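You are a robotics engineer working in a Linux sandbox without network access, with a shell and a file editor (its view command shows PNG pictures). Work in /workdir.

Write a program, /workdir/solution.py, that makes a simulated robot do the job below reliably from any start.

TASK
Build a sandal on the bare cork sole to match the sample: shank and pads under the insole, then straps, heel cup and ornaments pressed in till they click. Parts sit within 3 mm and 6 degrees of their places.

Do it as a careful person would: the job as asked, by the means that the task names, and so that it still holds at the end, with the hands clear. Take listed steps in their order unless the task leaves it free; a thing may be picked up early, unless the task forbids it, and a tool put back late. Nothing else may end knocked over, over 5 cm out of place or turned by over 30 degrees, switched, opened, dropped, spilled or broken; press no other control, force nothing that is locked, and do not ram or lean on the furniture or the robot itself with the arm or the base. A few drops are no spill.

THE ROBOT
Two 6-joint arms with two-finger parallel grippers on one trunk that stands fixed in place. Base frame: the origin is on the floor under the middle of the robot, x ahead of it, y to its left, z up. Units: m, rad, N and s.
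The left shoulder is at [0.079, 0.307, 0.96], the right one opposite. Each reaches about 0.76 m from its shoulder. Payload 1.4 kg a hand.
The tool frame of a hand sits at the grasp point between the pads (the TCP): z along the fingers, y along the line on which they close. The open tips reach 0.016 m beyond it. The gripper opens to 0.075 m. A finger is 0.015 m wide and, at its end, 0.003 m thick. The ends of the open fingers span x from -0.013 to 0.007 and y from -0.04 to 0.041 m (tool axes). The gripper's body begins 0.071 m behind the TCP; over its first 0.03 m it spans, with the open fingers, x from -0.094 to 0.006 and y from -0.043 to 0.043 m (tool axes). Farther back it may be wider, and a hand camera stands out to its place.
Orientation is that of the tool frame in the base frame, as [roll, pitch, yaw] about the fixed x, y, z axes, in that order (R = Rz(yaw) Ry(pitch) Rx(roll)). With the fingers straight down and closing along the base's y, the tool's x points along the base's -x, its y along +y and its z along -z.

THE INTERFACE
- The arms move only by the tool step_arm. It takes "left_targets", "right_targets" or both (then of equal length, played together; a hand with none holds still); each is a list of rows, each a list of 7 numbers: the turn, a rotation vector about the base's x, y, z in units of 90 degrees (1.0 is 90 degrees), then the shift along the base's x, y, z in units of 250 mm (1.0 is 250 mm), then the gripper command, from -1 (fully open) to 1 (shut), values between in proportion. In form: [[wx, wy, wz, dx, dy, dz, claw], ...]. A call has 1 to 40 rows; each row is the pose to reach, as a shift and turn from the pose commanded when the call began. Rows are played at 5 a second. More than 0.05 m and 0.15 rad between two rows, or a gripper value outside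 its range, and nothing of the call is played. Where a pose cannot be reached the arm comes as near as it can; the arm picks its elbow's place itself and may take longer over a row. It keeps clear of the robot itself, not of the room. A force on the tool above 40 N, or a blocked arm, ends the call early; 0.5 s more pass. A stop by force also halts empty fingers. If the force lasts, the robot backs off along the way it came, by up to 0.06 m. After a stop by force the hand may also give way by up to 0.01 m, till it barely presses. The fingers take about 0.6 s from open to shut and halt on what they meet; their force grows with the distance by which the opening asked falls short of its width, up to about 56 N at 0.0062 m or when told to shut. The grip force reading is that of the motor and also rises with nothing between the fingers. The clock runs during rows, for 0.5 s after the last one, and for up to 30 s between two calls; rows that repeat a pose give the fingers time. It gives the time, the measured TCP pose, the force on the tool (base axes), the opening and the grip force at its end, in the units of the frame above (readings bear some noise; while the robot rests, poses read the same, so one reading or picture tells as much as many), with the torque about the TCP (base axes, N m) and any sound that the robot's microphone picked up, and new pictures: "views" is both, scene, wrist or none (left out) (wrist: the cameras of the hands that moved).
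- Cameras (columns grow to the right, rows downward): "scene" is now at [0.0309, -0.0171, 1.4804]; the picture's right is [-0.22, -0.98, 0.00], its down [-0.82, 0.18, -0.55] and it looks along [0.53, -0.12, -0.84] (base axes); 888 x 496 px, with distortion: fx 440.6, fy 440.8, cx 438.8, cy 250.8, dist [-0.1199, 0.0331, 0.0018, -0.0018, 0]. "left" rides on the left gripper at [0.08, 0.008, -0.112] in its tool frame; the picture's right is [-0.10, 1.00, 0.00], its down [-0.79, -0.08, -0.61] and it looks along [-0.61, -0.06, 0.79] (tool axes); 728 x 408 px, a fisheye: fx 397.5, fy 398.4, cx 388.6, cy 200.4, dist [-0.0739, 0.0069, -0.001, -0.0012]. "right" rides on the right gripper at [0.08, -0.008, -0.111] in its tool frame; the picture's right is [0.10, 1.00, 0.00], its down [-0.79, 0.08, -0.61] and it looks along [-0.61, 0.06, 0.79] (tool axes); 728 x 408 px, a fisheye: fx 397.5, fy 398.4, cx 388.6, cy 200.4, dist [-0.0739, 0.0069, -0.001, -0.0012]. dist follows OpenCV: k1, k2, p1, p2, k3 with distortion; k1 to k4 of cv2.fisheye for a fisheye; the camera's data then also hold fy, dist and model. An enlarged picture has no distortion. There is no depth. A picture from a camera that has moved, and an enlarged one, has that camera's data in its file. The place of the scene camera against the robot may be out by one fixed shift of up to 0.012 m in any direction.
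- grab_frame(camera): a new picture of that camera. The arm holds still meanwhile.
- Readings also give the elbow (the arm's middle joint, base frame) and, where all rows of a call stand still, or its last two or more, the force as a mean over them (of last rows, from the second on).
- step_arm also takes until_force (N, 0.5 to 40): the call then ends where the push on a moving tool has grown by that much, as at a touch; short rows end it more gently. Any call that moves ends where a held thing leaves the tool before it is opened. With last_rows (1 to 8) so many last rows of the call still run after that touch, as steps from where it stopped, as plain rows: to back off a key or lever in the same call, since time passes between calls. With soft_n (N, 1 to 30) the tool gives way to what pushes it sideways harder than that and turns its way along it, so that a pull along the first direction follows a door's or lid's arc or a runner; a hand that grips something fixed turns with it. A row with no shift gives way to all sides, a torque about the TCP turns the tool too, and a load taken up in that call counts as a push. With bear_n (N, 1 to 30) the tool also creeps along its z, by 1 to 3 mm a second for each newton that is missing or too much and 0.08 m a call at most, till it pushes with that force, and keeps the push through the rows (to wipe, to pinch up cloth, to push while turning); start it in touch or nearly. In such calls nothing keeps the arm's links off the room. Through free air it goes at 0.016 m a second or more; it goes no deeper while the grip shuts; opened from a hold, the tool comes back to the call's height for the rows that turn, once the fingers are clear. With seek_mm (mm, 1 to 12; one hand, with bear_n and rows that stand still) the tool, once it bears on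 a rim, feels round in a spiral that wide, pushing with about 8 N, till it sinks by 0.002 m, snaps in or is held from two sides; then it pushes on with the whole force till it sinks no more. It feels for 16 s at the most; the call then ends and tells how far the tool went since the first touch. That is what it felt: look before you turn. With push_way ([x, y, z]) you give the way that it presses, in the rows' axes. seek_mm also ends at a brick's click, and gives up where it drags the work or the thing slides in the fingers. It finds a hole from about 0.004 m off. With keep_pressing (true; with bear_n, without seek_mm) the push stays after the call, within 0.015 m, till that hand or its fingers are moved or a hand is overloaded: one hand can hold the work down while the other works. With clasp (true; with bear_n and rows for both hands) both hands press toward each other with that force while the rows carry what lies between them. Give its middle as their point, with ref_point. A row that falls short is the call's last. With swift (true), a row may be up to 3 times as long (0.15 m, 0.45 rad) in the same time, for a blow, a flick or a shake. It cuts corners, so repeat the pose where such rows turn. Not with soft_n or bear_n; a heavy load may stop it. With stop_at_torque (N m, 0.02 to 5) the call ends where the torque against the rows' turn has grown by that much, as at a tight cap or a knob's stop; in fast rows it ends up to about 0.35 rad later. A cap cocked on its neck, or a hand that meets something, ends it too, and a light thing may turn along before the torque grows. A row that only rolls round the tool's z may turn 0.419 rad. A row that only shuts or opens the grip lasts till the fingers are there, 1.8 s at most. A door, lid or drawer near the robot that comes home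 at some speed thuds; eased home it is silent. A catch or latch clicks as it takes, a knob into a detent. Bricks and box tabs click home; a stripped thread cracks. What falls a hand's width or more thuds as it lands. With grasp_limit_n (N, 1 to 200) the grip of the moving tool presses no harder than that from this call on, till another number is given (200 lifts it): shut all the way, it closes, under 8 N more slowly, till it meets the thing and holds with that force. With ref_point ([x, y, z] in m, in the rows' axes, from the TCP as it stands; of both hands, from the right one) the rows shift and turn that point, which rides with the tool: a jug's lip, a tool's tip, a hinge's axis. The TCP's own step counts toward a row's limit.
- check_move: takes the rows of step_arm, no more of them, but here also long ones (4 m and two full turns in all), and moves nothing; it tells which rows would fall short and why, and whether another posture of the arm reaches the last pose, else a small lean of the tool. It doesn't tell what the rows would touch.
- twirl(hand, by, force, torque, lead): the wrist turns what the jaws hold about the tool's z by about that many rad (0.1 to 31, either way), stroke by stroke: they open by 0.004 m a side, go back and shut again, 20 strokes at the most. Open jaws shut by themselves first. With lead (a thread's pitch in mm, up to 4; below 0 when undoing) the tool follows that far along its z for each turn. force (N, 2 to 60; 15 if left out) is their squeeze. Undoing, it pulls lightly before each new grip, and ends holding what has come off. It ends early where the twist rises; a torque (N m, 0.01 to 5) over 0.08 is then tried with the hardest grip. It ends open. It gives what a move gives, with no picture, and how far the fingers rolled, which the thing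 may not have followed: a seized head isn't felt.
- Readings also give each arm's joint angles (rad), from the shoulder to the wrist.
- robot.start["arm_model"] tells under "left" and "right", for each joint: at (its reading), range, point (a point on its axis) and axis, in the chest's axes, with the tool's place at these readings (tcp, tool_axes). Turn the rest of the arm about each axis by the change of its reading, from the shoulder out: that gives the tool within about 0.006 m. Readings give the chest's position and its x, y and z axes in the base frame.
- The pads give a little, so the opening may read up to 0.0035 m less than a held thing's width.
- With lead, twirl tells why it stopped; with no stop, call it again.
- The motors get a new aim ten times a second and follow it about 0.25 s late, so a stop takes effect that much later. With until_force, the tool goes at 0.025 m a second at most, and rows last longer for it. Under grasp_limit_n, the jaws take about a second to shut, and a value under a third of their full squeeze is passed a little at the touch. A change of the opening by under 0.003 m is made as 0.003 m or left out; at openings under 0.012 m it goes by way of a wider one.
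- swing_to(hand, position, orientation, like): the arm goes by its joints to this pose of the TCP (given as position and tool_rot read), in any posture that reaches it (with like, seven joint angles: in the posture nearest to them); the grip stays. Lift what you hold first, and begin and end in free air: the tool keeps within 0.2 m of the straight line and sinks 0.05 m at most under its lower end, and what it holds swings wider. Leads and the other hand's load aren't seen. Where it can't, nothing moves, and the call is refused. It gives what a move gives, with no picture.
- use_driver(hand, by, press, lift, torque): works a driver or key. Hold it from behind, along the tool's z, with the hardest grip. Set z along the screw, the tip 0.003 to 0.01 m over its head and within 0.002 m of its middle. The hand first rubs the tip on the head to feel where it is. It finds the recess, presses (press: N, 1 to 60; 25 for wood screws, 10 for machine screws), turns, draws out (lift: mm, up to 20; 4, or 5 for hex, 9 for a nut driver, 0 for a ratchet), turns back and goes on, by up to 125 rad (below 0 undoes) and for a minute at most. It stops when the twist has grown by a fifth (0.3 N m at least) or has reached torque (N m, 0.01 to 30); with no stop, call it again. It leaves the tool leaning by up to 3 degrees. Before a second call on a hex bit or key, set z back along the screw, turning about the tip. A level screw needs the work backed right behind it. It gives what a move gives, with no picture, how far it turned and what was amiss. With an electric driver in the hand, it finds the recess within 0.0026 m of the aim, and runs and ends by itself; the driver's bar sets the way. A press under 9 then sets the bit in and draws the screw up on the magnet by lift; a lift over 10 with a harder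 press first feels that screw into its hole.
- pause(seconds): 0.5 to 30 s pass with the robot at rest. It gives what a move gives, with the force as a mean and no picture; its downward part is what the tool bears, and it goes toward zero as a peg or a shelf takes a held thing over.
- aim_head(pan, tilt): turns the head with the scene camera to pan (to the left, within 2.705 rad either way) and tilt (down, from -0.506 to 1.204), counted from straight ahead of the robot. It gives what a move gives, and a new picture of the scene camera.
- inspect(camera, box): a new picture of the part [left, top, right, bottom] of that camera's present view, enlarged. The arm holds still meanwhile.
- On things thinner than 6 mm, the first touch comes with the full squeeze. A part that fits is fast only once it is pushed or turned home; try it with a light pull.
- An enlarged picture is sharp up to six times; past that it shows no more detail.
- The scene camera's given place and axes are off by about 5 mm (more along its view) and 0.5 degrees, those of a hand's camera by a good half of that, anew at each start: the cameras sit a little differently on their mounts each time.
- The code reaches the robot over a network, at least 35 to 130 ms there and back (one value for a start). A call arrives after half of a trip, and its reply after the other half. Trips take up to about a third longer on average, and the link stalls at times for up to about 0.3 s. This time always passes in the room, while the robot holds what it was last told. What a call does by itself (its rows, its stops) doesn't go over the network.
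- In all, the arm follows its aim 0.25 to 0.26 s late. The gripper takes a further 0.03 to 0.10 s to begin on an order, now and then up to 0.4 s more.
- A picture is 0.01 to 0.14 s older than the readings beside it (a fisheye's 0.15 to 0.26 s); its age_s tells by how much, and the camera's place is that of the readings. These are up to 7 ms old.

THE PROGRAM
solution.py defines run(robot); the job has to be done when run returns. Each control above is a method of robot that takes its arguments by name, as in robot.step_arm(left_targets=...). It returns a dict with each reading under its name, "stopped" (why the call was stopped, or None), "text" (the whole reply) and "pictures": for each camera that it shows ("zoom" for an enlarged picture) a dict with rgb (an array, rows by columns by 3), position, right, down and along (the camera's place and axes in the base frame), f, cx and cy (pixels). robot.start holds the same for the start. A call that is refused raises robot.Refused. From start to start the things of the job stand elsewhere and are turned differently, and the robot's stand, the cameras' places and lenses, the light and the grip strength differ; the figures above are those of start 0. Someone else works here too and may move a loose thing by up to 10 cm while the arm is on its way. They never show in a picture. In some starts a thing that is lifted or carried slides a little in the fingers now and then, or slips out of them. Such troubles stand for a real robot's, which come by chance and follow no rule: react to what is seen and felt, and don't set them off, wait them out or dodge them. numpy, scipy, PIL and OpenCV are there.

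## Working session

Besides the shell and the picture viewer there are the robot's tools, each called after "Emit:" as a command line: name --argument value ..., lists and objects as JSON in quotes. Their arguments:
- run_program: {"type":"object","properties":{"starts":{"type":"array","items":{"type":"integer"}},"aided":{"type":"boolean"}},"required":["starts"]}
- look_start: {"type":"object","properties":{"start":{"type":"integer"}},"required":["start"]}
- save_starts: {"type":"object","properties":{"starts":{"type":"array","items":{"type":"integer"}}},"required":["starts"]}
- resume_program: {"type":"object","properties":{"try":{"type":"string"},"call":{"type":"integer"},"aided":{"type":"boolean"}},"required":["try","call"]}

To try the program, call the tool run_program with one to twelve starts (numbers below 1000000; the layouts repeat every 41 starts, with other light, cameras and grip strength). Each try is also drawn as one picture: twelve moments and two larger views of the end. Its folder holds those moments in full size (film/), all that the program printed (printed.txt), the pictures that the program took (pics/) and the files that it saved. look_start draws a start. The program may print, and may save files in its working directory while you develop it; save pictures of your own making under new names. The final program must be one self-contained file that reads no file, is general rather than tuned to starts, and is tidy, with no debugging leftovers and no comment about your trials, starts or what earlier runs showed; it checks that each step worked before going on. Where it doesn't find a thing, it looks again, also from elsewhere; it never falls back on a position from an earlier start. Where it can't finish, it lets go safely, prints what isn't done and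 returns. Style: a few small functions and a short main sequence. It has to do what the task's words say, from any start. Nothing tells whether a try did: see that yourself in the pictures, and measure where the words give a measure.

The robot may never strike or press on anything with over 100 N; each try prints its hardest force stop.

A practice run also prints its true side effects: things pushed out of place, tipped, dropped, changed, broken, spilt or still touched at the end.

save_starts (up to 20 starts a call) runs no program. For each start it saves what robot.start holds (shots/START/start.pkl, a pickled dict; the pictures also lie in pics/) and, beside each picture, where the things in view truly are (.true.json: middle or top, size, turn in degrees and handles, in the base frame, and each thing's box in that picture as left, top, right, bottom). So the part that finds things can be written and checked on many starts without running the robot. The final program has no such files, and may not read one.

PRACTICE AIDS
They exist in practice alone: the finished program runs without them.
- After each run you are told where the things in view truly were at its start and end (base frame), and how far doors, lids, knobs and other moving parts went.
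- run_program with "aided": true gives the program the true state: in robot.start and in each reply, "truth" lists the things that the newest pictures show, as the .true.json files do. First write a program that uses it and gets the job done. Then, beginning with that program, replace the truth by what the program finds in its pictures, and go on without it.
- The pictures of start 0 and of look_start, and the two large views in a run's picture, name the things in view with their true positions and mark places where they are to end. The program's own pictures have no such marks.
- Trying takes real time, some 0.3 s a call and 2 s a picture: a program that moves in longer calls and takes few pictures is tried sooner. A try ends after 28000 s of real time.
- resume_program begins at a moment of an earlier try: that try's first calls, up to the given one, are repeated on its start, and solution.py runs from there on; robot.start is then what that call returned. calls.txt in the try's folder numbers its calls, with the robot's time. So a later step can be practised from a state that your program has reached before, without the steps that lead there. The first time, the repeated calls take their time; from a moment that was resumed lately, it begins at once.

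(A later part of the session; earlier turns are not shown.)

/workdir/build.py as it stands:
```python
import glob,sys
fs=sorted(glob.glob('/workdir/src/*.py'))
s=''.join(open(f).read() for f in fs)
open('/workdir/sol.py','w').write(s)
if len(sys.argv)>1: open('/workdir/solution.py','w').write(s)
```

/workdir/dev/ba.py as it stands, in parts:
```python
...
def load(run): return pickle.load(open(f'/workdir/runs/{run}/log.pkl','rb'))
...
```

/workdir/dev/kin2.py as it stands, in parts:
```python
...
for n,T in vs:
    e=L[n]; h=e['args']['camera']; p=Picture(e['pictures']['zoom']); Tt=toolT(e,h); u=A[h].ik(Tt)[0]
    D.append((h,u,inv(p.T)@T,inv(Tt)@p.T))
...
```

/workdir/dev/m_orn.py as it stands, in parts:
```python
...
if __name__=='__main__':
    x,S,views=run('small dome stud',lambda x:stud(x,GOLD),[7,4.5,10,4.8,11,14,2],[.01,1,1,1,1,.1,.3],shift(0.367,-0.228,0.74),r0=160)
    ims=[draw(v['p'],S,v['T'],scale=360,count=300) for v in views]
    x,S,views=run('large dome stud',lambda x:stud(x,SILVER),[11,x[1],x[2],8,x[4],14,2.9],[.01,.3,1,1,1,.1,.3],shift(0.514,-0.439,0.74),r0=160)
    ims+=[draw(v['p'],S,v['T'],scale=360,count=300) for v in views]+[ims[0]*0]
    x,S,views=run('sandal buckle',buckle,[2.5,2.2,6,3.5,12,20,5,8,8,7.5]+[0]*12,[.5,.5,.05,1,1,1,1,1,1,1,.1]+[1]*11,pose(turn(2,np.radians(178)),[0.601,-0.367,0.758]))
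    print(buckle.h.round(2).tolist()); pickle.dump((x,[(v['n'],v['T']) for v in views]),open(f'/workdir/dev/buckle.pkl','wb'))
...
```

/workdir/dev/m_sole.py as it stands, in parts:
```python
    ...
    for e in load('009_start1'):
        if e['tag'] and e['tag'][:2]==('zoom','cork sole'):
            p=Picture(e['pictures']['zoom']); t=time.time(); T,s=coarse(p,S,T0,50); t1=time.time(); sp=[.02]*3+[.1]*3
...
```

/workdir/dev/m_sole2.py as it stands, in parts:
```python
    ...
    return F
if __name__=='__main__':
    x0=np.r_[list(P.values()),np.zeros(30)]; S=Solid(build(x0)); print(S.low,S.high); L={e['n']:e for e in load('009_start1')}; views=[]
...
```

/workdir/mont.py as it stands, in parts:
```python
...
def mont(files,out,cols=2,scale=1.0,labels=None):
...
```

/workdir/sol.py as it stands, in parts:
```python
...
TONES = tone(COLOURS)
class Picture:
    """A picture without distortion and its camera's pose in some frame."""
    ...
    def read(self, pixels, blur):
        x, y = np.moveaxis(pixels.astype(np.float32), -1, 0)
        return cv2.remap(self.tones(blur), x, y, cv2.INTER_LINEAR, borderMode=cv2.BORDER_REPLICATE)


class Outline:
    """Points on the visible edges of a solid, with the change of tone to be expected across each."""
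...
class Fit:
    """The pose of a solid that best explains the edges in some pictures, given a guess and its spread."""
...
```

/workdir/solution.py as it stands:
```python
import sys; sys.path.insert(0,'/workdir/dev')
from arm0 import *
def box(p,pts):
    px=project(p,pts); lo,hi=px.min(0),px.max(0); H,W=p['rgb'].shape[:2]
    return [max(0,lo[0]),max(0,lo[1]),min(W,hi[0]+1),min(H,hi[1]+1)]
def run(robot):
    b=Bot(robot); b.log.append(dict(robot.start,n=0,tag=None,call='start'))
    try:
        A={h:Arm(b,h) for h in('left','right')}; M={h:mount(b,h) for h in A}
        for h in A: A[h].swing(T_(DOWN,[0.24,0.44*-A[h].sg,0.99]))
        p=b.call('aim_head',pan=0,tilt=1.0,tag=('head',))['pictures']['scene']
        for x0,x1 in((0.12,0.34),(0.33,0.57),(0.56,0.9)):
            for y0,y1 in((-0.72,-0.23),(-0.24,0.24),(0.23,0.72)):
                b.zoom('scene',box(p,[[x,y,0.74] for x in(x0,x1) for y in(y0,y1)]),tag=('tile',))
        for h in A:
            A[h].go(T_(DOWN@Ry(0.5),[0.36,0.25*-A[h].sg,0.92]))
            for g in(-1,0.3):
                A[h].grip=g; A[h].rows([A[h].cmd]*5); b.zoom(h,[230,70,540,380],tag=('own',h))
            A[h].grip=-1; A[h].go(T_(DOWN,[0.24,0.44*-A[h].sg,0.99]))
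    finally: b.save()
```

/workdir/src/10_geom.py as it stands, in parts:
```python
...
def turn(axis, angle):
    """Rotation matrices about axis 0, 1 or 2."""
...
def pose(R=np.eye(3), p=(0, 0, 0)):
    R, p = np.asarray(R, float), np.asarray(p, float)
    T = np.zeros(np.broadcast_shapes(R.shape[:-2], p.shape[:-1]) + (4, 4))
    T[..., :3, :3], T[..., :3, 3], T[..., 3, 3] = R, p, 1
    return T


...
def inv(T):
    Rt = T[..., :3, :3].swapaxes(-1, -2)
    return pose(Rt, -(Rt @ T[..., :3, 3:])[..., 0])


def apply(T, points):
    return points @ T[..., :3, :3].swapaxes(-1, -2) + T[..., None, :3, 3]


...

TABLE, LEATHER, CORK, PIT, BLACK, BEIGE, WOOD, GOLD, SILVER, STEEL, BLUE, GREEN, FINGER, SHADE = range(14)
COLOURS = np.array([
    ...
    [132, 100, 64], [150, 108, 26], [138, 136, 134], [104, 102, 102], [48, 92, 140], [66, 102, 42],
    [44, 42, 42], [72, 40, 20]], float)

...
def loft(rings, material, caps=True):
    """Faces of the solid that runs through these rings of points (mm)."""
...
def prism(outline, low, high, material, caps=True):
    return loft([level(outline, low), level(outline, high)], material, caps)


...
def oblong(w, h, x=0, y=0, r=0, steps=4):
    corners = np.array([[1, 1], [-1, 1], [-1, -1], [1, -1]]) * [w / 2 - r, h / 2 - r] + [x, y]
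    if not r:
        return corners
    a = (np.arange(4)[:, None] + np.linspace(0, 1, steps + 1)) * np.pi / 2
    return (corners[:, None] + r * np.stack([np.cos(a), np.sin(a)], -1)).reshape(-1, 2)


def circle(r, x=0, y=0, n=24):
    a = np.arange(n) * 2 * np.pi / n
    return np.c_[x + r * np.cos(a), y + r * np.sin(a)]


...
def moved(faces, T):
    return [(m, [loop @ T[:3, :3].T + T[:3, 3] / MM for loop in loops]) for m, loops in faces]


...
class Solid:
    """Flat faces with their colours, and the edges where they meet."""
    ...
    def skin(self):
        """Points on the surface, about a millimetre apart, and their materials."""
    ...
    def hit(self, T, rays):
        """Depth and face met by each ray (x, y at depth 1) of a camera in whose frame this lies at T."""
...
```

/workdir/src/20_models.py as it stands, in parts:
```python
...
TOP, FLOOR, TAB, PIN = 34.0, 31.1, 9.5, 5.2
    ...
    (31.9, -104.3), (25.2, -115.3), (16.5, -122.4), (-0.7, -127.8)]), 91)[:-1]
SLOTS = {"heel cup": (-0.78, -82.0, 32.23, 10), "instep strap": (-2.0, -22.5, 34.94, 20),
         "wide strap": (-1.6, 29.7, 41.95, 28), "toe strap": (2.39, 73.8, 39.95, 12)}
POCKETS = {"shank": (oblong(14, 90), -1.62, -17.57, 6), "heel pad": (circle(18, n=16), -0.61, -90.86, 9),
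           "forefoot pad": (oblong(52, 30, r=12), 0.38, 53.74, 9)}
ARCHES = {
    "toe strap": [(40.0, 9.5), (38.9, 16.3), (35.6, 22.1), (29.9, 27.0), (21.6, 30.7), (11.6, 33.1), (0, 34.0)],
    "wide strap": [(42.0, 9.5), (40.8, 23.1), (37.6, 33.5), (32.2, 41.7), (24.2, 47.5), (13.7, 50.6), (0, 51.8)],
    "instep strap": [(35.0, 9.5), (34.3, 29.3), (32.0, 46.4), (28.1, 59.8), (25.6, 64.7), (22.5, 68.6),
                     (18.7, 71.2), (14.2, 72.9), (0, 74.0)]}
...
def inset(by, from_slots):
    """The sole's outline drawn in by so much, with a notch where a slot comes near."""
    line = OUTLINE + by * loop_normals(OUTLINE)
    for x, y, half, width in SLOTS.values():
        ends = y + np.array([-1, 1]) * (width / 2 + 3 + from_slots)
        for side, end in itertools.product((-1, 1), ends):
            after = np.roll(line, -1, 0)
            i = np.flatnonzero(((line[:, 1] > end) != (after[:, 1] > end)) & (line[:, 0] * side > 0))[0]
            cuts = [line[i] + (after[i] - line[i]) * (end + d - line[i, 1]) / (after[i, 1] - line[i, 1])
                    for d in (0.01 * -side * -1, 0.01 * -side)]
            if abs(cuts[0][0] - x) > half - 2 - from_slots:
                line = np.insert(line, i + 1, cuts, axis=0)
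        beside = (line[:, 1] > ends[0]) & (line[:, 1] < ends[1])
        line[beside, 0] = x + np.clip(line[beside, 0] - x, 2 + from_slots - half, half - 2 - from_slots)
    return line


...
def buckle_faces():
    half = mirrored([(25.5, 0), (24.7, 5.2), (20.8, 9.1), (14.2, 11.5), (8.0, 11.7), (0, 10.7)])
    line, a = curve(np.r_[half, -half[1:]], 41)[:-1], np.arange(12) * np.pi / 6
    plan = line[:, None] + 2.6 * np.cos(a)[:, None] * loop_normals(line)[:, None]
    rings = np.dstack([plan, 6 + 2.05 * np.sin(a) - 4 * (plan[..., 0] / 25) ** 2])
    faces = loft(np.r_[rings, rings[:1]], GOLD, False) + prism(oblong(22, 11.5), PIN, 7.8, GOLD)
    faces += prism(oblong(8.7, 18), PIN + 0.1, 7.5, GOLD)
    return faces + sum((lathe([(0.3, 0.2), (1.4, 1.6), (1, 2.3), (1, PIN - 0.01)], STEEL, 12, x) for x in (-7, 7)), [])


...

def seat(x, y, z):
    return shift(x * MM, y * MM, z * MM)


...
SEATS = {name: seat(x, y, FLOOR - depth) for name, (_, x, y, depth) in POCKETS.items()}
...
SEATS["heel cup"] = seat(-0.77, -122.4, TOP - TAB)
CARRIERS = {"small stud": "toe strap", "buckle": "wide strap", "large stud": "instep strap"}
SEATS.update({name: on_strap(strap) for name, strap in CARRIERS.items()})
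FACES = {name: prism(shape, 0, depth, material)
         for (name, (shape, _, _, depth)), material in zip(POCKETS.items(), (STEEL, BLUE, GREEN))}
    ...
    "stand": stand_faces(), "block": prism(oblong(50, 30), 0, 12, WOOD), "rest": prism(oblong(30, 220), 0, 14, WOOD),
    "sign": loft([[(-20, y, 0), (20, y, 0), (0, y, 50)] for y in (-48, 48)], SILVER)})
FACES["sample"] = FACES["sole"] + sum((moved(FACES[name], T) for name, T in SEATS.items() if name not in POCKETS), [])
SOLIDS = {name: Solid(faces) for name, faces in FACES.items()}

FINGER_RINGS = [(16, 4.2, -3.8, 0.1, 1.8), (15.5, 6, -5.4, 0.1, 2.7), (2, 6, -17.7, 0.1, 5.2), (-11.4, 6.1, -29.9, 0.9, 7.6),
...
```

View /workdir/v/m.png

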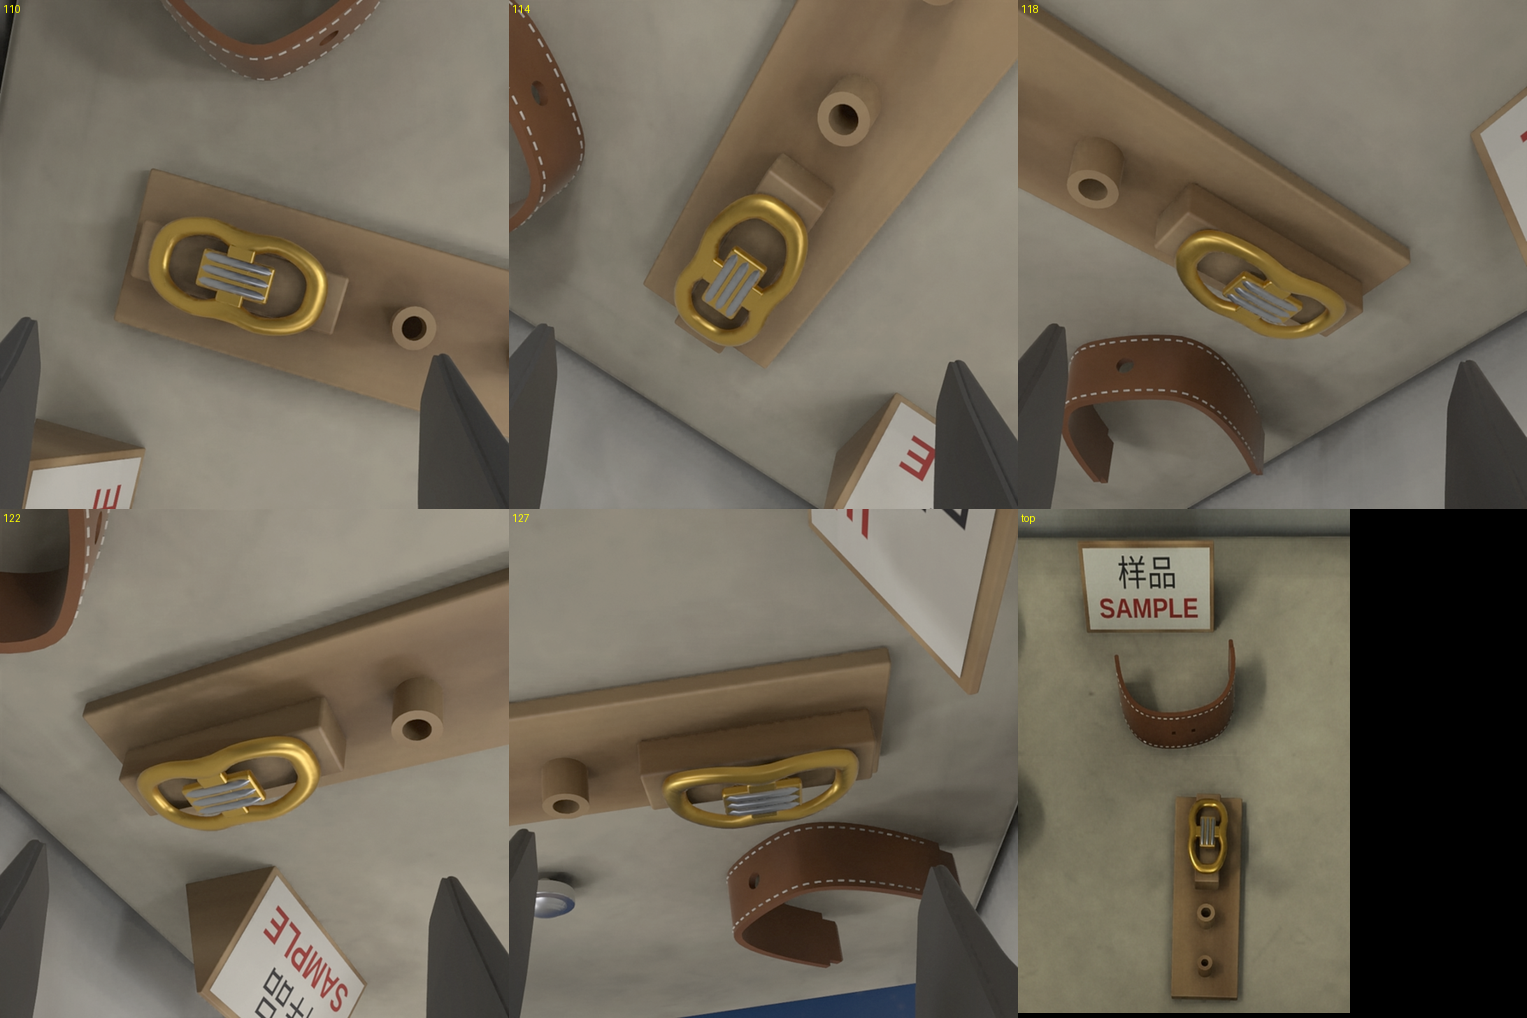

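```bash
cd /workdir; python3 - <<'EOF'
import re
s=open('src/20_models.py').read()
s=s.replace("for d in (0.01 * -side * -1, 0.01 * -side)]","for d in (0.01 * side, -0.01 * side)]")
s=s.replace("""    faces += prism(oblong(8.7, 18), PIN + 0.1, 7.5, GOLD)
""","""    faces += prism(oblong(8.7, 18), PIN + 0.1, 7.5, GOLD) + prism(oblong(20, 9.5), 7.81, 8.4, STEEL)
""")
s=s.replace('''    "sign": loft([[(-20, y, 0), (20, y, 0), (0, y, 50)] for y in (-48, 48)], SILVER)})
FACES["sample"] = FACES["sole"] + sum((moved(FACES[name], T) for name, T in SEATS.items() if name not in POCKETS), [])
SOLIDS = {name: Solid(faces) for name, faces in FACES.items()}
''','''    "sign": sign_faces()})


@functools.lru_cache(maxsize=20)
def sandal(parts):
    """The sole with these parts in their places."""
    shown = [name for name in parts if name not in POCKETS or "insole" not in parts]
    return Solid(FACES["sole"] + [face for name in shown for face in moved(FACES[name], SEATS[name])])


FACES["sample"] = [(m, [loop[::-1] * [-1, 1, 1] for loop in loops]) for m, loops in sandal(tuple(SEATS)).faces]
SOLIDS = {name: Solid(faces) for name, faces in FACES.items()}
''')
s=s.replace('''def seat(x, y, z):''','''def sign_faces():
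    card = np.array([(-19.5, -45, 2), (-1.1, -45, 48), (-1.1, 45, 48), (-19.5, 45, 2)])
    return loft([[(-20, y, 0), (20, y, 0), (0, y, 50)] for y in (-48, 48)], WOOD) + [(CARD, [card])]


def seat(x, y, z):''')
open('src/20_models.py','w').write(s)
s=open('src/10_geom.py').read()
s=s.replace("FINGER, SHADE = range(14)","FINGER, SHADE, CARD = range(15)").replace("[44, 42, 42], [72, 40, 20]]","[44, 42, 42], [72, 40, 20], [160, 152, 144]]")
open('src/10_geom.py','w').write(s)
EOF
cat > src/40_find.py <<'EOF'


# ---------------------------------------------------------------- finding things on the table

TABLE_Z, TABLE_SIZE = 0.74, np.array([0.42, 1.2])
TILTS = {"shank": (0,), "toe strap": (0, 90), "wide strap": (0, 90), "instep strap": (0, 90), "heel cup": (0, 90),
         "small stud": (0, 42, 90, 180), "large stud": (0, 30, 90, 180), "buckle": (0, 180)}
SUPPORTS = {"shank": ("block", 0.012), "insole": ("rest", 0.014), "buckle": ("stand", 0.018)}
ROUND = ("heel pad", "small stud", "large stud")
REVERSIBLE = ("shank", "forefoot pad", "buckle", "block", "rest", *ARCHES)


def lying(name, tilt, x=0.0, y=0.0, yaw=0.0, level=0.0):
    """Pose of a thing that rests, tilted by so many degrees, with its middle over (x, y)."""
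    solid, R = SOLIDS[name], turn(0, np.radians(tilt))
    base = np.r_[(R @ solid.middle)[:2], (solid.points @ R[2]).min()]
    return pose(turn(2, yaw), [x, y, TABLE_Z + level]) @ pose(R, -base)


def middle_of(name, T):
    return apply(T, SOLIDS[name].middle[None])[..., 0, :]


def levels_of(name):
    return (SUPPORTS[name][1], 0.0) if name in SUPPORTS else (0.0,)


def yaws_of(name, tilt, step):
    if name in ROUND and tilt % 180 == 0:
        return np.zeros(1)
    return np.arange(0, np.pi if name in REVERSIBLE and tilt % 180 == 0 else 2 * np.pi, np.radians(step))


def top_view(shots, size=0.0006):
    """One picture, looking straight down, from several that were taken from the same place."""
    first = Picture(shots[0])
    eye, R = first.T[:3, 3], np.array([[0, -1, 0], [-1, 0, 0], [0, 0, -1.0]])
    f, centre = (eye[2] - TABLE_Z) / size, (np.array([0.9, 0.92]) - eye[1::-1]) / size
    rgb = np.zeros((int(0.82 / size), int(1.7 / size), 3), np.uint8)
    back = np.linalg.inv([[f, 0, centre[0] - 0.5], [0, f, centre[1] - 0.5], [0, 0, 1]])
    for p in map(Picture, shots):
        warp = np.array([[p.f, 0, p.centre[0]], [0, p.f, p.centre[1]], [0, 0, 1]]) @ p.T[:3, :3].T @ R @ back
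        cv2.warpPerspective(p.rgb, warp, rgb.shape[1::-1], rgb, cv2.INTER_LINEAR | cv2.WARP_INVERSE_MAP,
                            cv2.BORDER_TRANSPARENT)
    return Picture({"rgb": rgb, "f": f, "cx": centre[0], "cy": centre[1]}, pose(R, eye))


def ground(picture, pixels, height=TABLE_Z):
    """Where the rays of these pixels come down to that height."""
    rays = np.concatenate([(pixels - picture.centre) / picture.f, np.ones(pixels.shape[:-1] + (1,))], -1)
    rays = rays @ picture.T[:3, :3].T
    return picture.T[:3, 3] + rays * (height - picture.T[2, 3]) / np.minimum(rays[..., 2:], -1e-3)


def find_table(view):
    """Near right and far left corner of the table's top."""
    step = 0.004
    grid = np.stack(np.meshgrid(np.arange(0.1, 0.92, step), np.arange(-0.9, 1.0, step), [TABLE_Z], indexing="ij"), -1)[:, :, 0]
    tones = view.read(view.pixels(grid), 1.5)
    central = (np.abs(grid[..., 0] - 0.48) < 0.1) & (np.abs(grid[..., 1]) < 0.4)
    off = np.linalg.norm((tones - np.median(tones[central], axis=0)) * [0.2, 1, 1], axis=-1)
    cells = np.rint(TABLE_SIZE / step).astype(int)
    sums = cv2.matchTemplate(np.exp(-(off / 0.06) ** 2).astype(np.float32), np.ones(cells, np.float32), cv2.TM_CCORR)
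    corner = grid[np.unravel_index(sums.argmax(), sums.shape)][:2]
    return np.array([corner, corner + TABLE_SIZE])


class Finder:
    """Finds resting things in one picture by their colours, and checks them by their edges."""

    def __init__(self, picture, table):
        self.picture, self.others = picture, []
        self.shrink = max(1, round(0.0012 * picture.f / (picture.T[2, 3] - TABLE_Z)))
        tones = picture.tones(0.8)[::self.shrink, ::self.shrink]
        spots = ground(picture, np.indices(tones.shape[1::-1]).T * self.shrink)[..., :2]
        on_table = ((spots > table[0]) & (spots < table[1])).all(-1)
        self.open = ((spots > table[0]) & (spots < table[1] + [0.07, 0.02])).all(-1).astype(np.float32)
        self.tones = tones - np.median(tones[on_table], axis=0) + TONES[TABLE]
        self.on_table, self.matches = on_table, {}

    def match(self, material):
        """How much each pixel is like this material: 1 if alike, 0 if no more so than the table."""
        if material not in self.matches:
            weights = np.array([0.6, 1, 1], np.float32)
            apart = np.linalg.norm((TONES[material] - TONES[TABLE]) * weights) + 1e-6
            off = np.linalg.norm((self.tones - TONES[material]) * weights, axis=-1)
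            self.matches[material] = np.clip(1.3 * (1 - off / apart), 0, 1)
        return self.matches[material] * self.open

    def pattern(self, solid, T, cells=26):
        """Pixels of a grid over the solid and the material that each shows."""
        pixels = self.picture.pixels(apply(T, solid.points))
        pitch = np.ptp(pixels, axis=0).prod() ** 0.5 / cells
        grid = np.stack(np.meshgrid(*map(np.arange, pixels.min(0) - 3 * pitch, pixels.max(0) + 3 * pitch, [pitch] * 2)), -1)
        rays = (grid.reshape(-1, 2) - self.picture.centre) / self.picture.f
        face = solid.hit(inv(self.picture.T) @ T, rays)[1].reshape(grid.shape[:2])
        ring = ndimage.binary_dilation(face >= 0, iterations=3) & ~ndimage.binary_dilation(face >= 0)
        return grid[face >= 0] / self.shrink, solid.material[face[face >= 0]], grid[ring] / self.shrink

    def guesses(self, name, solid, spots=5):
        """Likely poses of a thing, by colour alone, each with its score."""
        centre = ground(self.picture, np.argwhere(self.on_table).mean(0)[::-1] * self.shrink)
        shares = np.bincount(self.pattern(solid, lying(name, 0, *centre[:2]))[1])
        radius = solid.radius * self.picture.f / (self.picture.T[2, 3] - TABLE_Z) / self.shrink
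        maps = {m: cv2.GaussianBlur(self.match(m), (0, 0), radius / 25) for m in np.unique(solid.material)}
        own = np.max([maps[m] for m in np.flatnonzero(shares > 0.15 * shares.sum())], axis=0)
        heat = cv2.GaussianBlur(own * self.on_table, (0, 0), radius / 2.5)
        peaks = np.argwhere((heat == ndimage.maximum_filter(heat, int(radius) + 1)) & (heat > 0.03))
        steps = np.linspace(-0.6, 0.6, 17) * radius
        shifts = np.stack(np.meshgrid(steps, steps), -1).reshape(-1, 1, 2)
        found = []
        for peak in sorted(peaks, key=lambda p: -heat[tuple(p)])[:spots]:
            for tilt in TILTS.get(name, (0,)):
                height = middle_of(name, lying(name, tilt, level=levels_of(name)[0]))[2]
                spot = ground(self.picture, peak[::-1] * self.shrink, height)
                for yaw in yaws_of(name, tilt, 12):
                    inside, materials, ring = self.pattern(solid, lying(name, tilt, *spot[:2], yaw, levels_of(name)[0]))
                    score = sum(sample(maps[m], inside[materials == m] + shifts).sum(1) for m in np.unique(materials))
                    score = (score - 0.7 * sample(own, ring + shifts).sum(1)) / len(inside)
                    x, y, _ = ground(self.picture, (peak[::-1] + shifts[score.argmax(), 0]) * self.shrink, height)
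                    found.append((score.max(), tilt, x, y, yaw))
        return sorted(found, reverse=True)

    def find(self, name, solid, tries=5):
        """The best pose for a thing, its tilt, and a score from 0 to 1."""
        best = (0.0, None, None)
        for score, tilt, x, y, yaw in self.guesses(name, solid)[:tries]:
            guess = lying(name, tilt, x, y, yaw, levels_of(name)[0])
            fit = Fit([(self.picture, self.others)], solid, guess, [0.01, 0.01, 0.0003, 0.01, 0.01, 0.2], (12, 8, 5, 3), count=250)
            best = max(best, (fit.quality * min(1, score / 0.5), tilt, fit.T), key=lambda b: b[0])
        return best

    def explain(self, solid, T):
        """Leaves the pixels of a thing that was found out of further searches."""
        self.others.append((solid, T))
        pixels = np.rint(self.picture.pixels(apply(T, solid.skin[0])) / self.shrink).astype(int)
        pixels = pixels[((pixels >= 0) & (pixels < self.open.shape[::-1])).all(1)]
        covered = np.zeros(self.open.shape, np.uint8)
        covered[pixels[:, 1], pixels[:, 0]] = 1
        self.open[cv2.dilate(covered, np.ones((4, 4), np.uint8)) > 0] = 0


def sample(image, pixels):
    x, y = np.moveaxis(pixels.astype(np.float32), -1, 0)
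    return cv2.remap(image, x, y, cv2.INTER_LINEAR)
EOF
python3 build.py
cat > dev/tf.py <<'EOF'
from ba import *
import time
TRUE={'sole':'cork sole','shank':'shoe shank','insole':'leather insole','small stud':'small dome stud','large stud':'large dome stud','buckle':'sandal buckle','stand':'ornament stand','block':'shank block','sample':'finished sandal'}
def truth_of(L):
    d={}
    for e in L:
        for t in e.get('truth',[]): d[t['name']]=t
    return d
if __name__=='__main__':
  ims=[]
  for r in sys.argv[1:]:
    L=load(r); tr=truth_of(L); v=top_view([e['pictures']['zoom'] for e in L if e['tag']==('tile',)]); del L
    t=time.time(); tab=find_table(v); print(r,tab.ravel(),[ (k,x['centre']) for k,x in tr.items() if 'sign' in k or 'flask' in k]); F=Finder(v,tab); im=v.rgb.copy()
    for n in ['sample','sole','sign','insole','buckle','shank','heel pad','forefoot pad','stand','block','large stud','small stud','heel cup','instep strap','wide strap','toe strap']:
        t=time.time(); s,tilt,T=F.find(n,SOLIDS[n]); k=[x for kk,x in tr.items() if kk.startswith(TRUE.get(n,n))]
        if T is None: print(n,'none'); continue
        print(f'  {n:13s} {s:.2f} tilt {tilt} t {time.time()-t:.1f}',((middle_of(n,T)-k[0]['centre'])*1e3).round() if k else '')
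        for x in Outline(v,SOLIDS[n],T,F.others,400).pixels: cv2.circle(im,tuple(x.astype(int)),1,(0,255,0),-1)
        if s>0.3: F.explain(SOLIDS[n],T)
    a=v.pixels(np.c_[tab,[.74,.74]]).astype(int); cv2.rectangle(im,tuple(a[0]),tuple(a[1]),(255,0,0),2)
    ims.append(im[150:1300])
  mont(ims,'/workdir/v/m.png',1,0.6)
EOF
cd dev; python3 tf.py 011_start0 011_start8
```

```text
011_start0 [ 0.376 -0.732  0.796  0.468] []
  sample        0.12 tilt 0 t 3.5 
  sole          0.95 tilt 0 t 1.3 [ 9. -0.  0.]
  sign          0.67 tilt 0 t 0.9 
  insole        0.45 tilt 0 t 0.8 [7. 2. 0.]
  buckle        0.64 tilt 0 t 1.5 [ 7. -1.  0.]
  shank         0.81 tilt 0 t 0.3 [10.  2.  0.]
  heel pad      0.72 tilt 0 t 0.2 [12.  4.  0.]
  forefoot pad  0.99 tilt 0 t 0.2 [10.  4.  0.]
  stand         0.95 tilt 0 t 0.8 [ 7. -1. -0.]
  block         0.49 tilt 0 t 0.4 [ 106. -271.   -0.]
  large stud    0.06 tilt 30 t 1.7 [-163.  901.    0.]
  small stud    0.88 tilt 42 t 1.7 [ 7. -2. -1.]
  heel cup      0.91 tilt 90 t 1.4 [ 8. -0.  0.]
  instep strap  0.92 tilt 90 t 1.1 [ 5. -1. -0.]
  wide strap    0.92 tilt 90 t 1.0 [7. 0. 0.]
  toe strap     0.95 tilt 90 t 1.0 [ 7. -1.  0.]
011_start8 [ 0.184 -0.688  0.604  0.512] [('sample sign', [0.54, -0.305, 0.765])]
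  sample        0.71 tilt 0 t 3.9 
  sole          0.95 tilt 0 t 1.4 [ 5. -6.  1.]
  sign          0.43 tilt 0 t 0.7 
  insole        0.57 tilt 0 t 0.5 [ 5. -1.  0.]
  buckle        0.50 tilt 0 t 1.5 [ 4. -9.  0.]
  shank         0.88 tilt 0 t 0.4 [ 8. -2.  0.]
  heel pad      0.92 tilt 0 t 0.2 [ 4. -4.  0.]
  forefoot pad  0.99 tilt 0 t 0.2 [ 8. -4.  0.]
  stand         0.05 tilt 0 t 0.8 [67. 57.  0.]
  block         0.64 tilt 0 t 0.4 [  85. -636.    0.]
  large stud    0.41 tilt 90 t 1.9 [ 1. -5.  4.]
  small stud    0.91 tilt 90 t 1.8 [ 6. -9. -0.]
  heel cup      0.81 tilt 90 t 1.5 [ 4. -7.  0.]
  instep strap  0.94 tilt 90 t 1.1 [ 2. -7.  0.]
  wide strap    0.89 tilt 0 t 0.9 [ 2. -7. -0.]
  toe strap     0.96 tilt 90 t 0.7 [ 3. -6. -0.]
```

View /workdir/v/m.png

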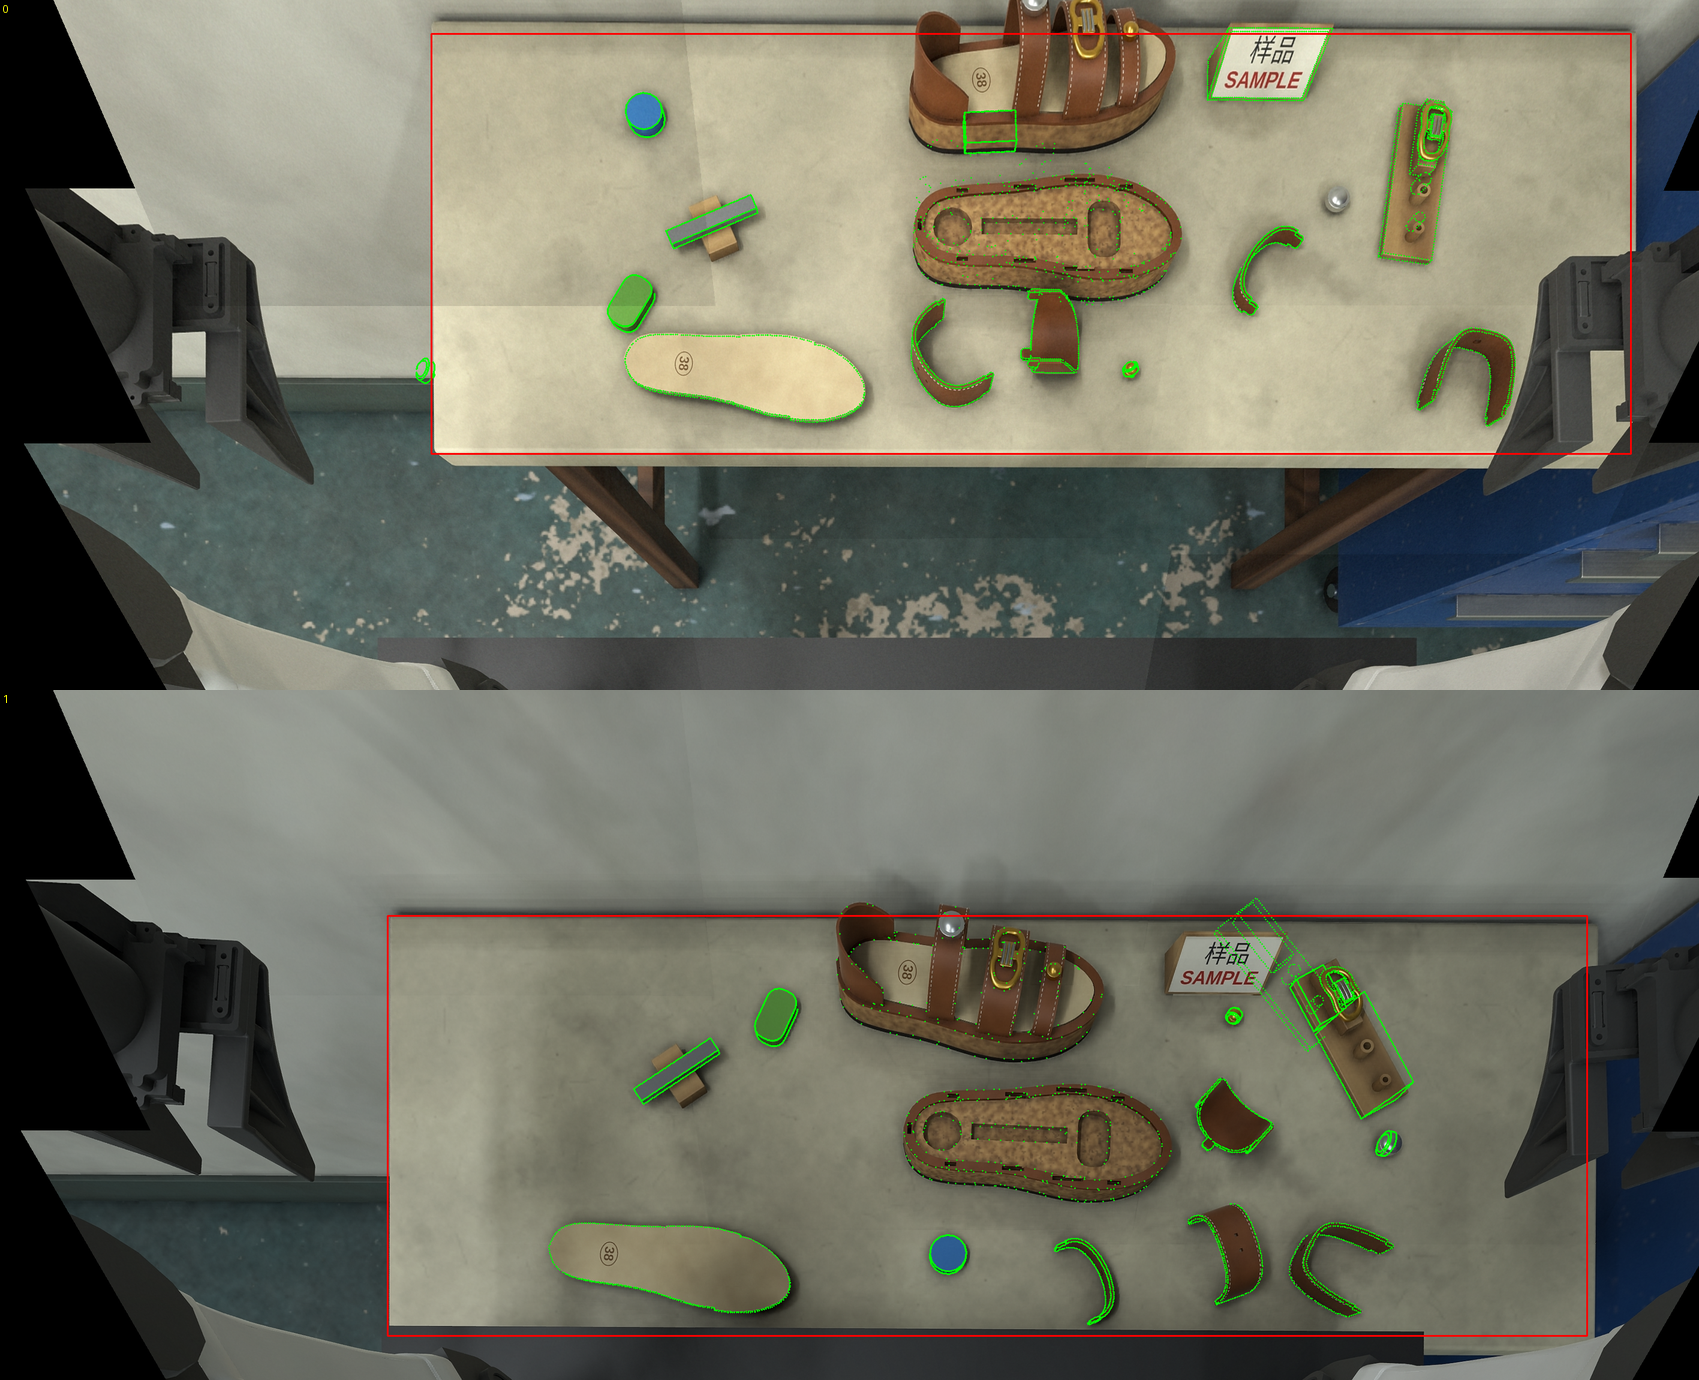

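```bash
cd /workdir/dev; cat > cache_top.py <<'EOF'
from tf import *
for r in sys.argv[1:]:
    L=load(r); tr=truth_of(L); v=top_view([e['pictures']['zoom'] for e in L if e['tag']==('tile',)])
    pickle.dump((dict(rgb=v.rgb,f=v.f,cx=v.centre[0]+.5,cy=v.centre[1]+.5),v.T,tr),open(f'/workdir/v/top_{r.split("start")[1]}.pkl','wb'))
EOF
python3 cache_top.py 011_start{0..9}; python3 - <<'EOF'
from tf import *
ims=[[],[],[],[]]
for s in range(10):
    d,T,tr=pickle.load(open(f'/workdir/v/top_{s}.pkl','rb')); v=Picture(d,T); tab=find_table(v); F=Finder(v,tab)
    sc,_,Ts=F.find('sole',SOLIDS['sole']); off=middle_of('sole',Ts)-tr['cork sole']['centre']; out=[]
    for i,(k,r) in enumerate((('large dome stud',40),('small dome stud',40),('sample sign',100),('leather insole',100))):
        c=np.array(tr[k]['centre']) if k in tr else np.array([tab[1,0]-.06,tab[0,1]+.375,.765])
        x,y=v.pixels(c+off).astype(int); ims[i].append(cv2.resize(v.rgb[max(0,y-r):y+r,x-r:x+r],(190,190)))
        q=[14,8,40,30][i]//F.shrink; t=F.tones[y//F.shrink-q:y//F.shrink+q,x//F.shrink-q:x//F.shrink+q].reshape(-1,3)-TONES[TABLE]
        out.append(np.r_[np.median(t,0),t.std(0)].round(2))
    print(s,*out)
print((TONES-TONES[TABLE])[[SILVER,GOLD,CARD,BEIGE]])
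mont(sum(ims,[]),'/workdir/v/m.png',10,1)
EOF
```

```text
0 [-0.04 -0.05 -0.09  0.06  0.02  0.04] [-0.16  0.27  0.63  0.08  0.09  0.19] [ 0.07 -0.03 -0.06  0.13  0.26  0.02] [0.05 0.08 0.07 0.01 0.01 0.  ]
1 [-0.04 -0.05 -0.09  0.09  0.03  0.04] [-0.15  0.27  0.65  0.08  0.08  0.2 ] [ 0.11 -0.04 -0.07  0.12  0.22  0.04] [0.02 0.08 0.08 0.01 0.01 0.  ]
2 [-0.06 -0.05 -0.09  0.09  0.03  0.05] [-0.15  0.05  0.06  0.06  0.12  0.27] [ 0.11 -0.03 -0.07  0.12  0.26  0.01] [0.02 0.08 0.09 0.01 0.01 0.01]
3 [-0.01 -0.04 -0.1   0.09  0.02  0.05] [-0.13  0.17  0.28  0.06  0.13  0.33] [ 0.14 -0.03 -0.08  0.12  0.24  0.02] [0.05 0.08 0.08 0.01 0.01 0.01]
4 [-0.05 -0.05 -0.11  0.11  0.02  0.05] [-0.17  0.28  0.71  0.11  0.07  0.15] [ 0.13 -0.03 -0.07  0.14  0.27  0.05] [0.09 0.07 0.06 0.02 0.01 0.01]
5 [-0.05 -0.06 -0.11  0.1   0.03  0.04] [-0.19  0.26  0.61  0.07  0.11  0.28] [ 0.09 -0.03 -0.08  0.11  0.2   0.05] [0.01 0.08 0.09 0.01 0.01 0.01]
6 [-0.04 -0.07 -0.12  0.12  0.03  0.04] [-0.18  0.26  0.72  0.13  0.06  0.17] [ 0.1  -0.04 -0.07  0.13  0.29  0.02] [-0.47 -0.03 -0.05  0.28  0.06  0.06]
7 [ 0.  0. -0.  0.  0.  0.] [ 0. -0.  0.  0.  0.  0.] [ 0. -0. -0.  0.  0.  0.] [ 0. -0. -0.  0.  0.  0.]
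8 [-0.06 -0.05 -0.09  0.09  0.03  0.04] [-0.15  0.28  0.6   0.09  0.1   0.27] [ 0.1  -0.03 -0.07  0.14  0.27  0.08] [0.03 0.08 0.08 0.02 0.01 0.  ]
9 [-0.02 -0.05 -0.1   0.08  0.03  0.03] [-0.16  0.28  0.65  0.11  0.1   0.19] [ 0.14 -0.04 -0.08  0.13  0.24  0.02] [0.03 0.07 0.09 0.   0.01 0.  ]
[[ 0.023 -0.065 -0.122]
 [-0.166  0.325  1.009]
 [ 0.06  -0.019 -0.088]
 [ 0.028  0.14   0.129]]
```

View /workdir/v/m.png

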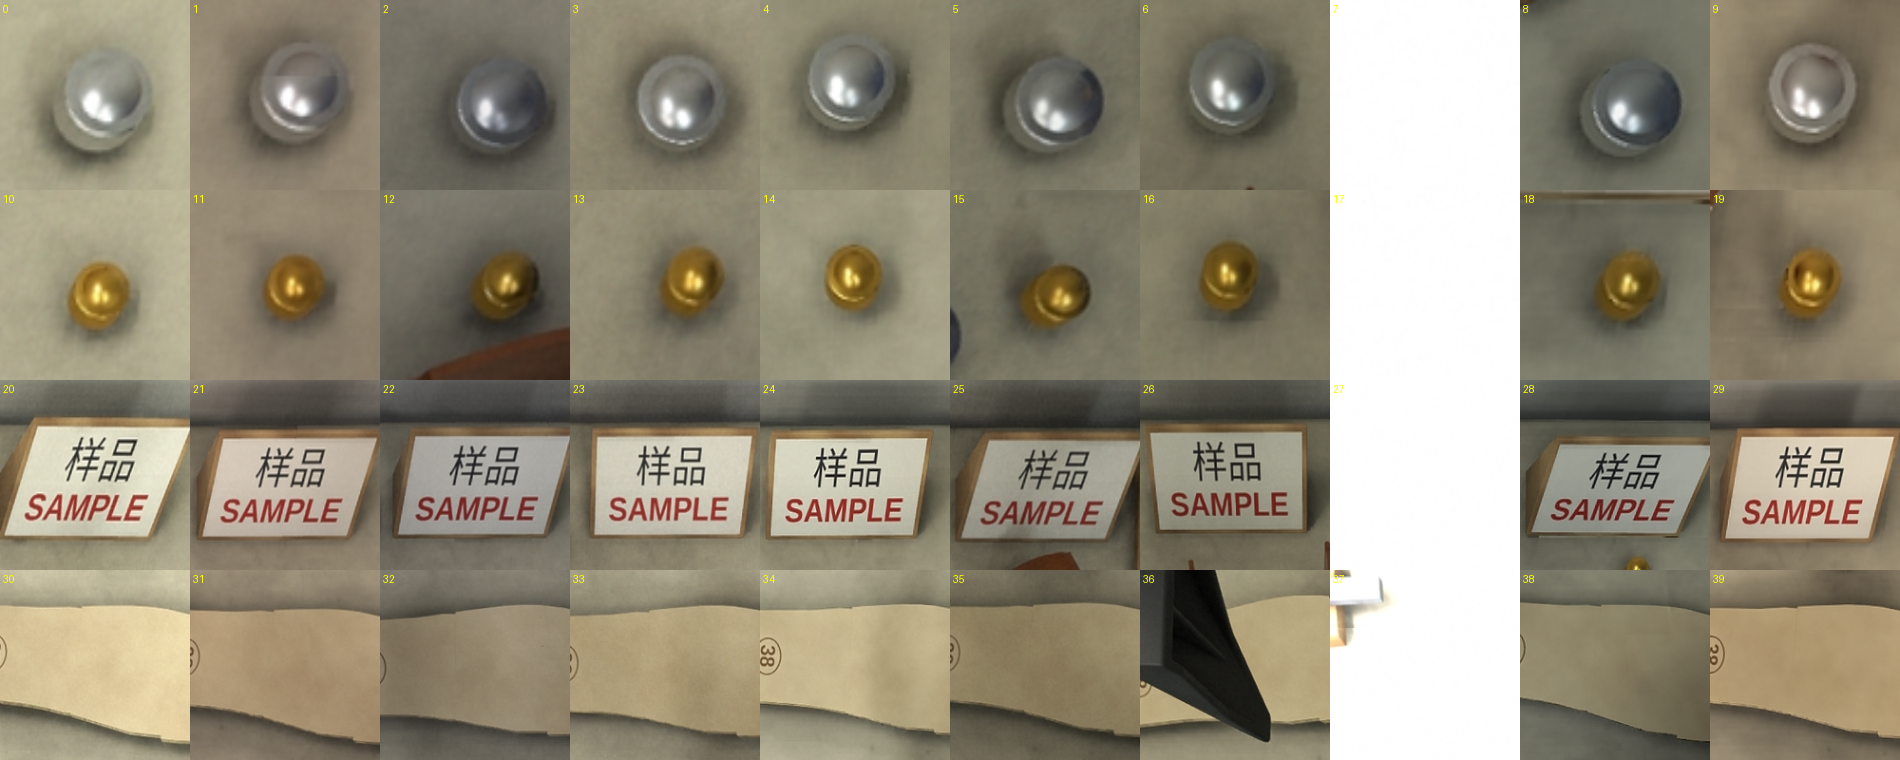

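```bash
cd /workdir/dev; python3 - <<'EOF'
from tf import *
L=load('011_start7'); ims=[];lab=[]
for e in L:
    for k,p in e['pictures'].items():
        ims.append(cv2.resize(p['rgb'],(470,int(470*p['rgb'].shape[0]/p['rgb'].shape[1])))[:300]); lab.append(f"{e['n']} {k} t={e['time_s']}")
mont(ims[:20],'/workdir/v/m.png',4,1,lab)
for s in range(30):
    st=pickle.load(open(f'/workdir/shots/{s}/start.pkl','rb')); print(s,[(k,int(np.median(p['rgb'])),round(float((p['rgb'].min(2)>250).mean()),2)) for k,p in st['pictures'].items()])
EOF
```

```text
0 [('scene', 94, 0.0), ('right', 88, 0.0), ('left', 78, 0.0)]
1 [('scene', 103, 0.0), ('right', 54, 0.0), ('left', 114, 0.0)]
2 [('scene', 68, 0.0), ('right', 91, 0.0), ('left', 98, 0.0)]
3 [('scene', 91, 0.0), ('right', 70, 0.0), ('left', 80, 0.0)]
4 [('scene', 117, 0.0), ('right', 60, 0.0), ('left', 86, 0.0)]
5 [('scene', 59, 0.0), ('right', 118, 0.0), ('left', 90, 0.0)]
6 [('scene', 79, 0.0), ('right', 45, 0.0), ('left', 85, 0.0)]
7 [('scene', 219, 0.44), ('right', 97, 0.0), ('left', 109, 0.0)]
8 [('scene', 68, 0.0), ('right', 80, 0.0), ('left', 91, 0.0)]
9 [('scene', 111, 0.0), ('right', 72, 0.0), ('left', 87, 0.0)]
10 [('scene', 81, 0.0), ('right', 77, 0.0), ('left', 100, 0.0)]
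11 [('scene', 71, 0.0), ('right', 68, 0.0), ('left', 97, 0.0)]
12 [('scene', 66, 0.0), ('right', 100, 0.0), ('left', 89, 0.0)]
13 [('scene', 77, 0.0), ('right', 88, 0.0), ('left', 87, 0.0)]
14 [('scene', 84, 0.0), ('right', 107, 0.0), ('left', 118, 0.0)]
15 [('scene', 73, 0.0), ('right', 76, 0.0), ('left', 92, 0.0)]
16 [('scene', 85, 0.0), ('right', 78, 0.0), ('left', 109, 0.0)]
17 [('scene', 63, 0.0), ('right', 95, 0.0), ('left', 92, 0.0)]
18 [('scene', 58, 0.0), ('right', 94, 0.0), ('left', 85, 0.0)]
19 [('scene', 65, 0.0), ('right', 87, 0.0), ('left', 89, 0.0)]
20 [('scene', 65, 0.0), ('right', 73, 0.0), ('left', 92, 0.0)]
21 [('scene', 61, 0.0), ('right', 83, 0.0), ('left', 76, 0.0)]
22 [('scene', 85, 0.0), ('right', 86, 0.0), ('left', 89, 0.0)]
23 [('scene', 83, 0.0), ('right', 128, 0.0), ('left', 104, 0.0)]
24 [('scene', 69, 0.0), ('right', 88, 0.0), ('left', 89, 0.0)]
25 [('scene', 73, 0.0), ('right', 70, 0.0), ('left', 96, 0.0)]
26 [('scene', 64, 0.0), ('right', 70, 0.0), ('left', 91, 0.0)]
27 [('scene', 95, 0.0), ('right', 49, 0.0), ('left', 56, 0.0)]
28 [('scene', 70, 0.0), ('right', 84, 0.0), ('left', 86, 0.0)]
29 [('scene', 62, 0.0), ('right', 62, 0.0), ('left', 59, 0.0)]
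```

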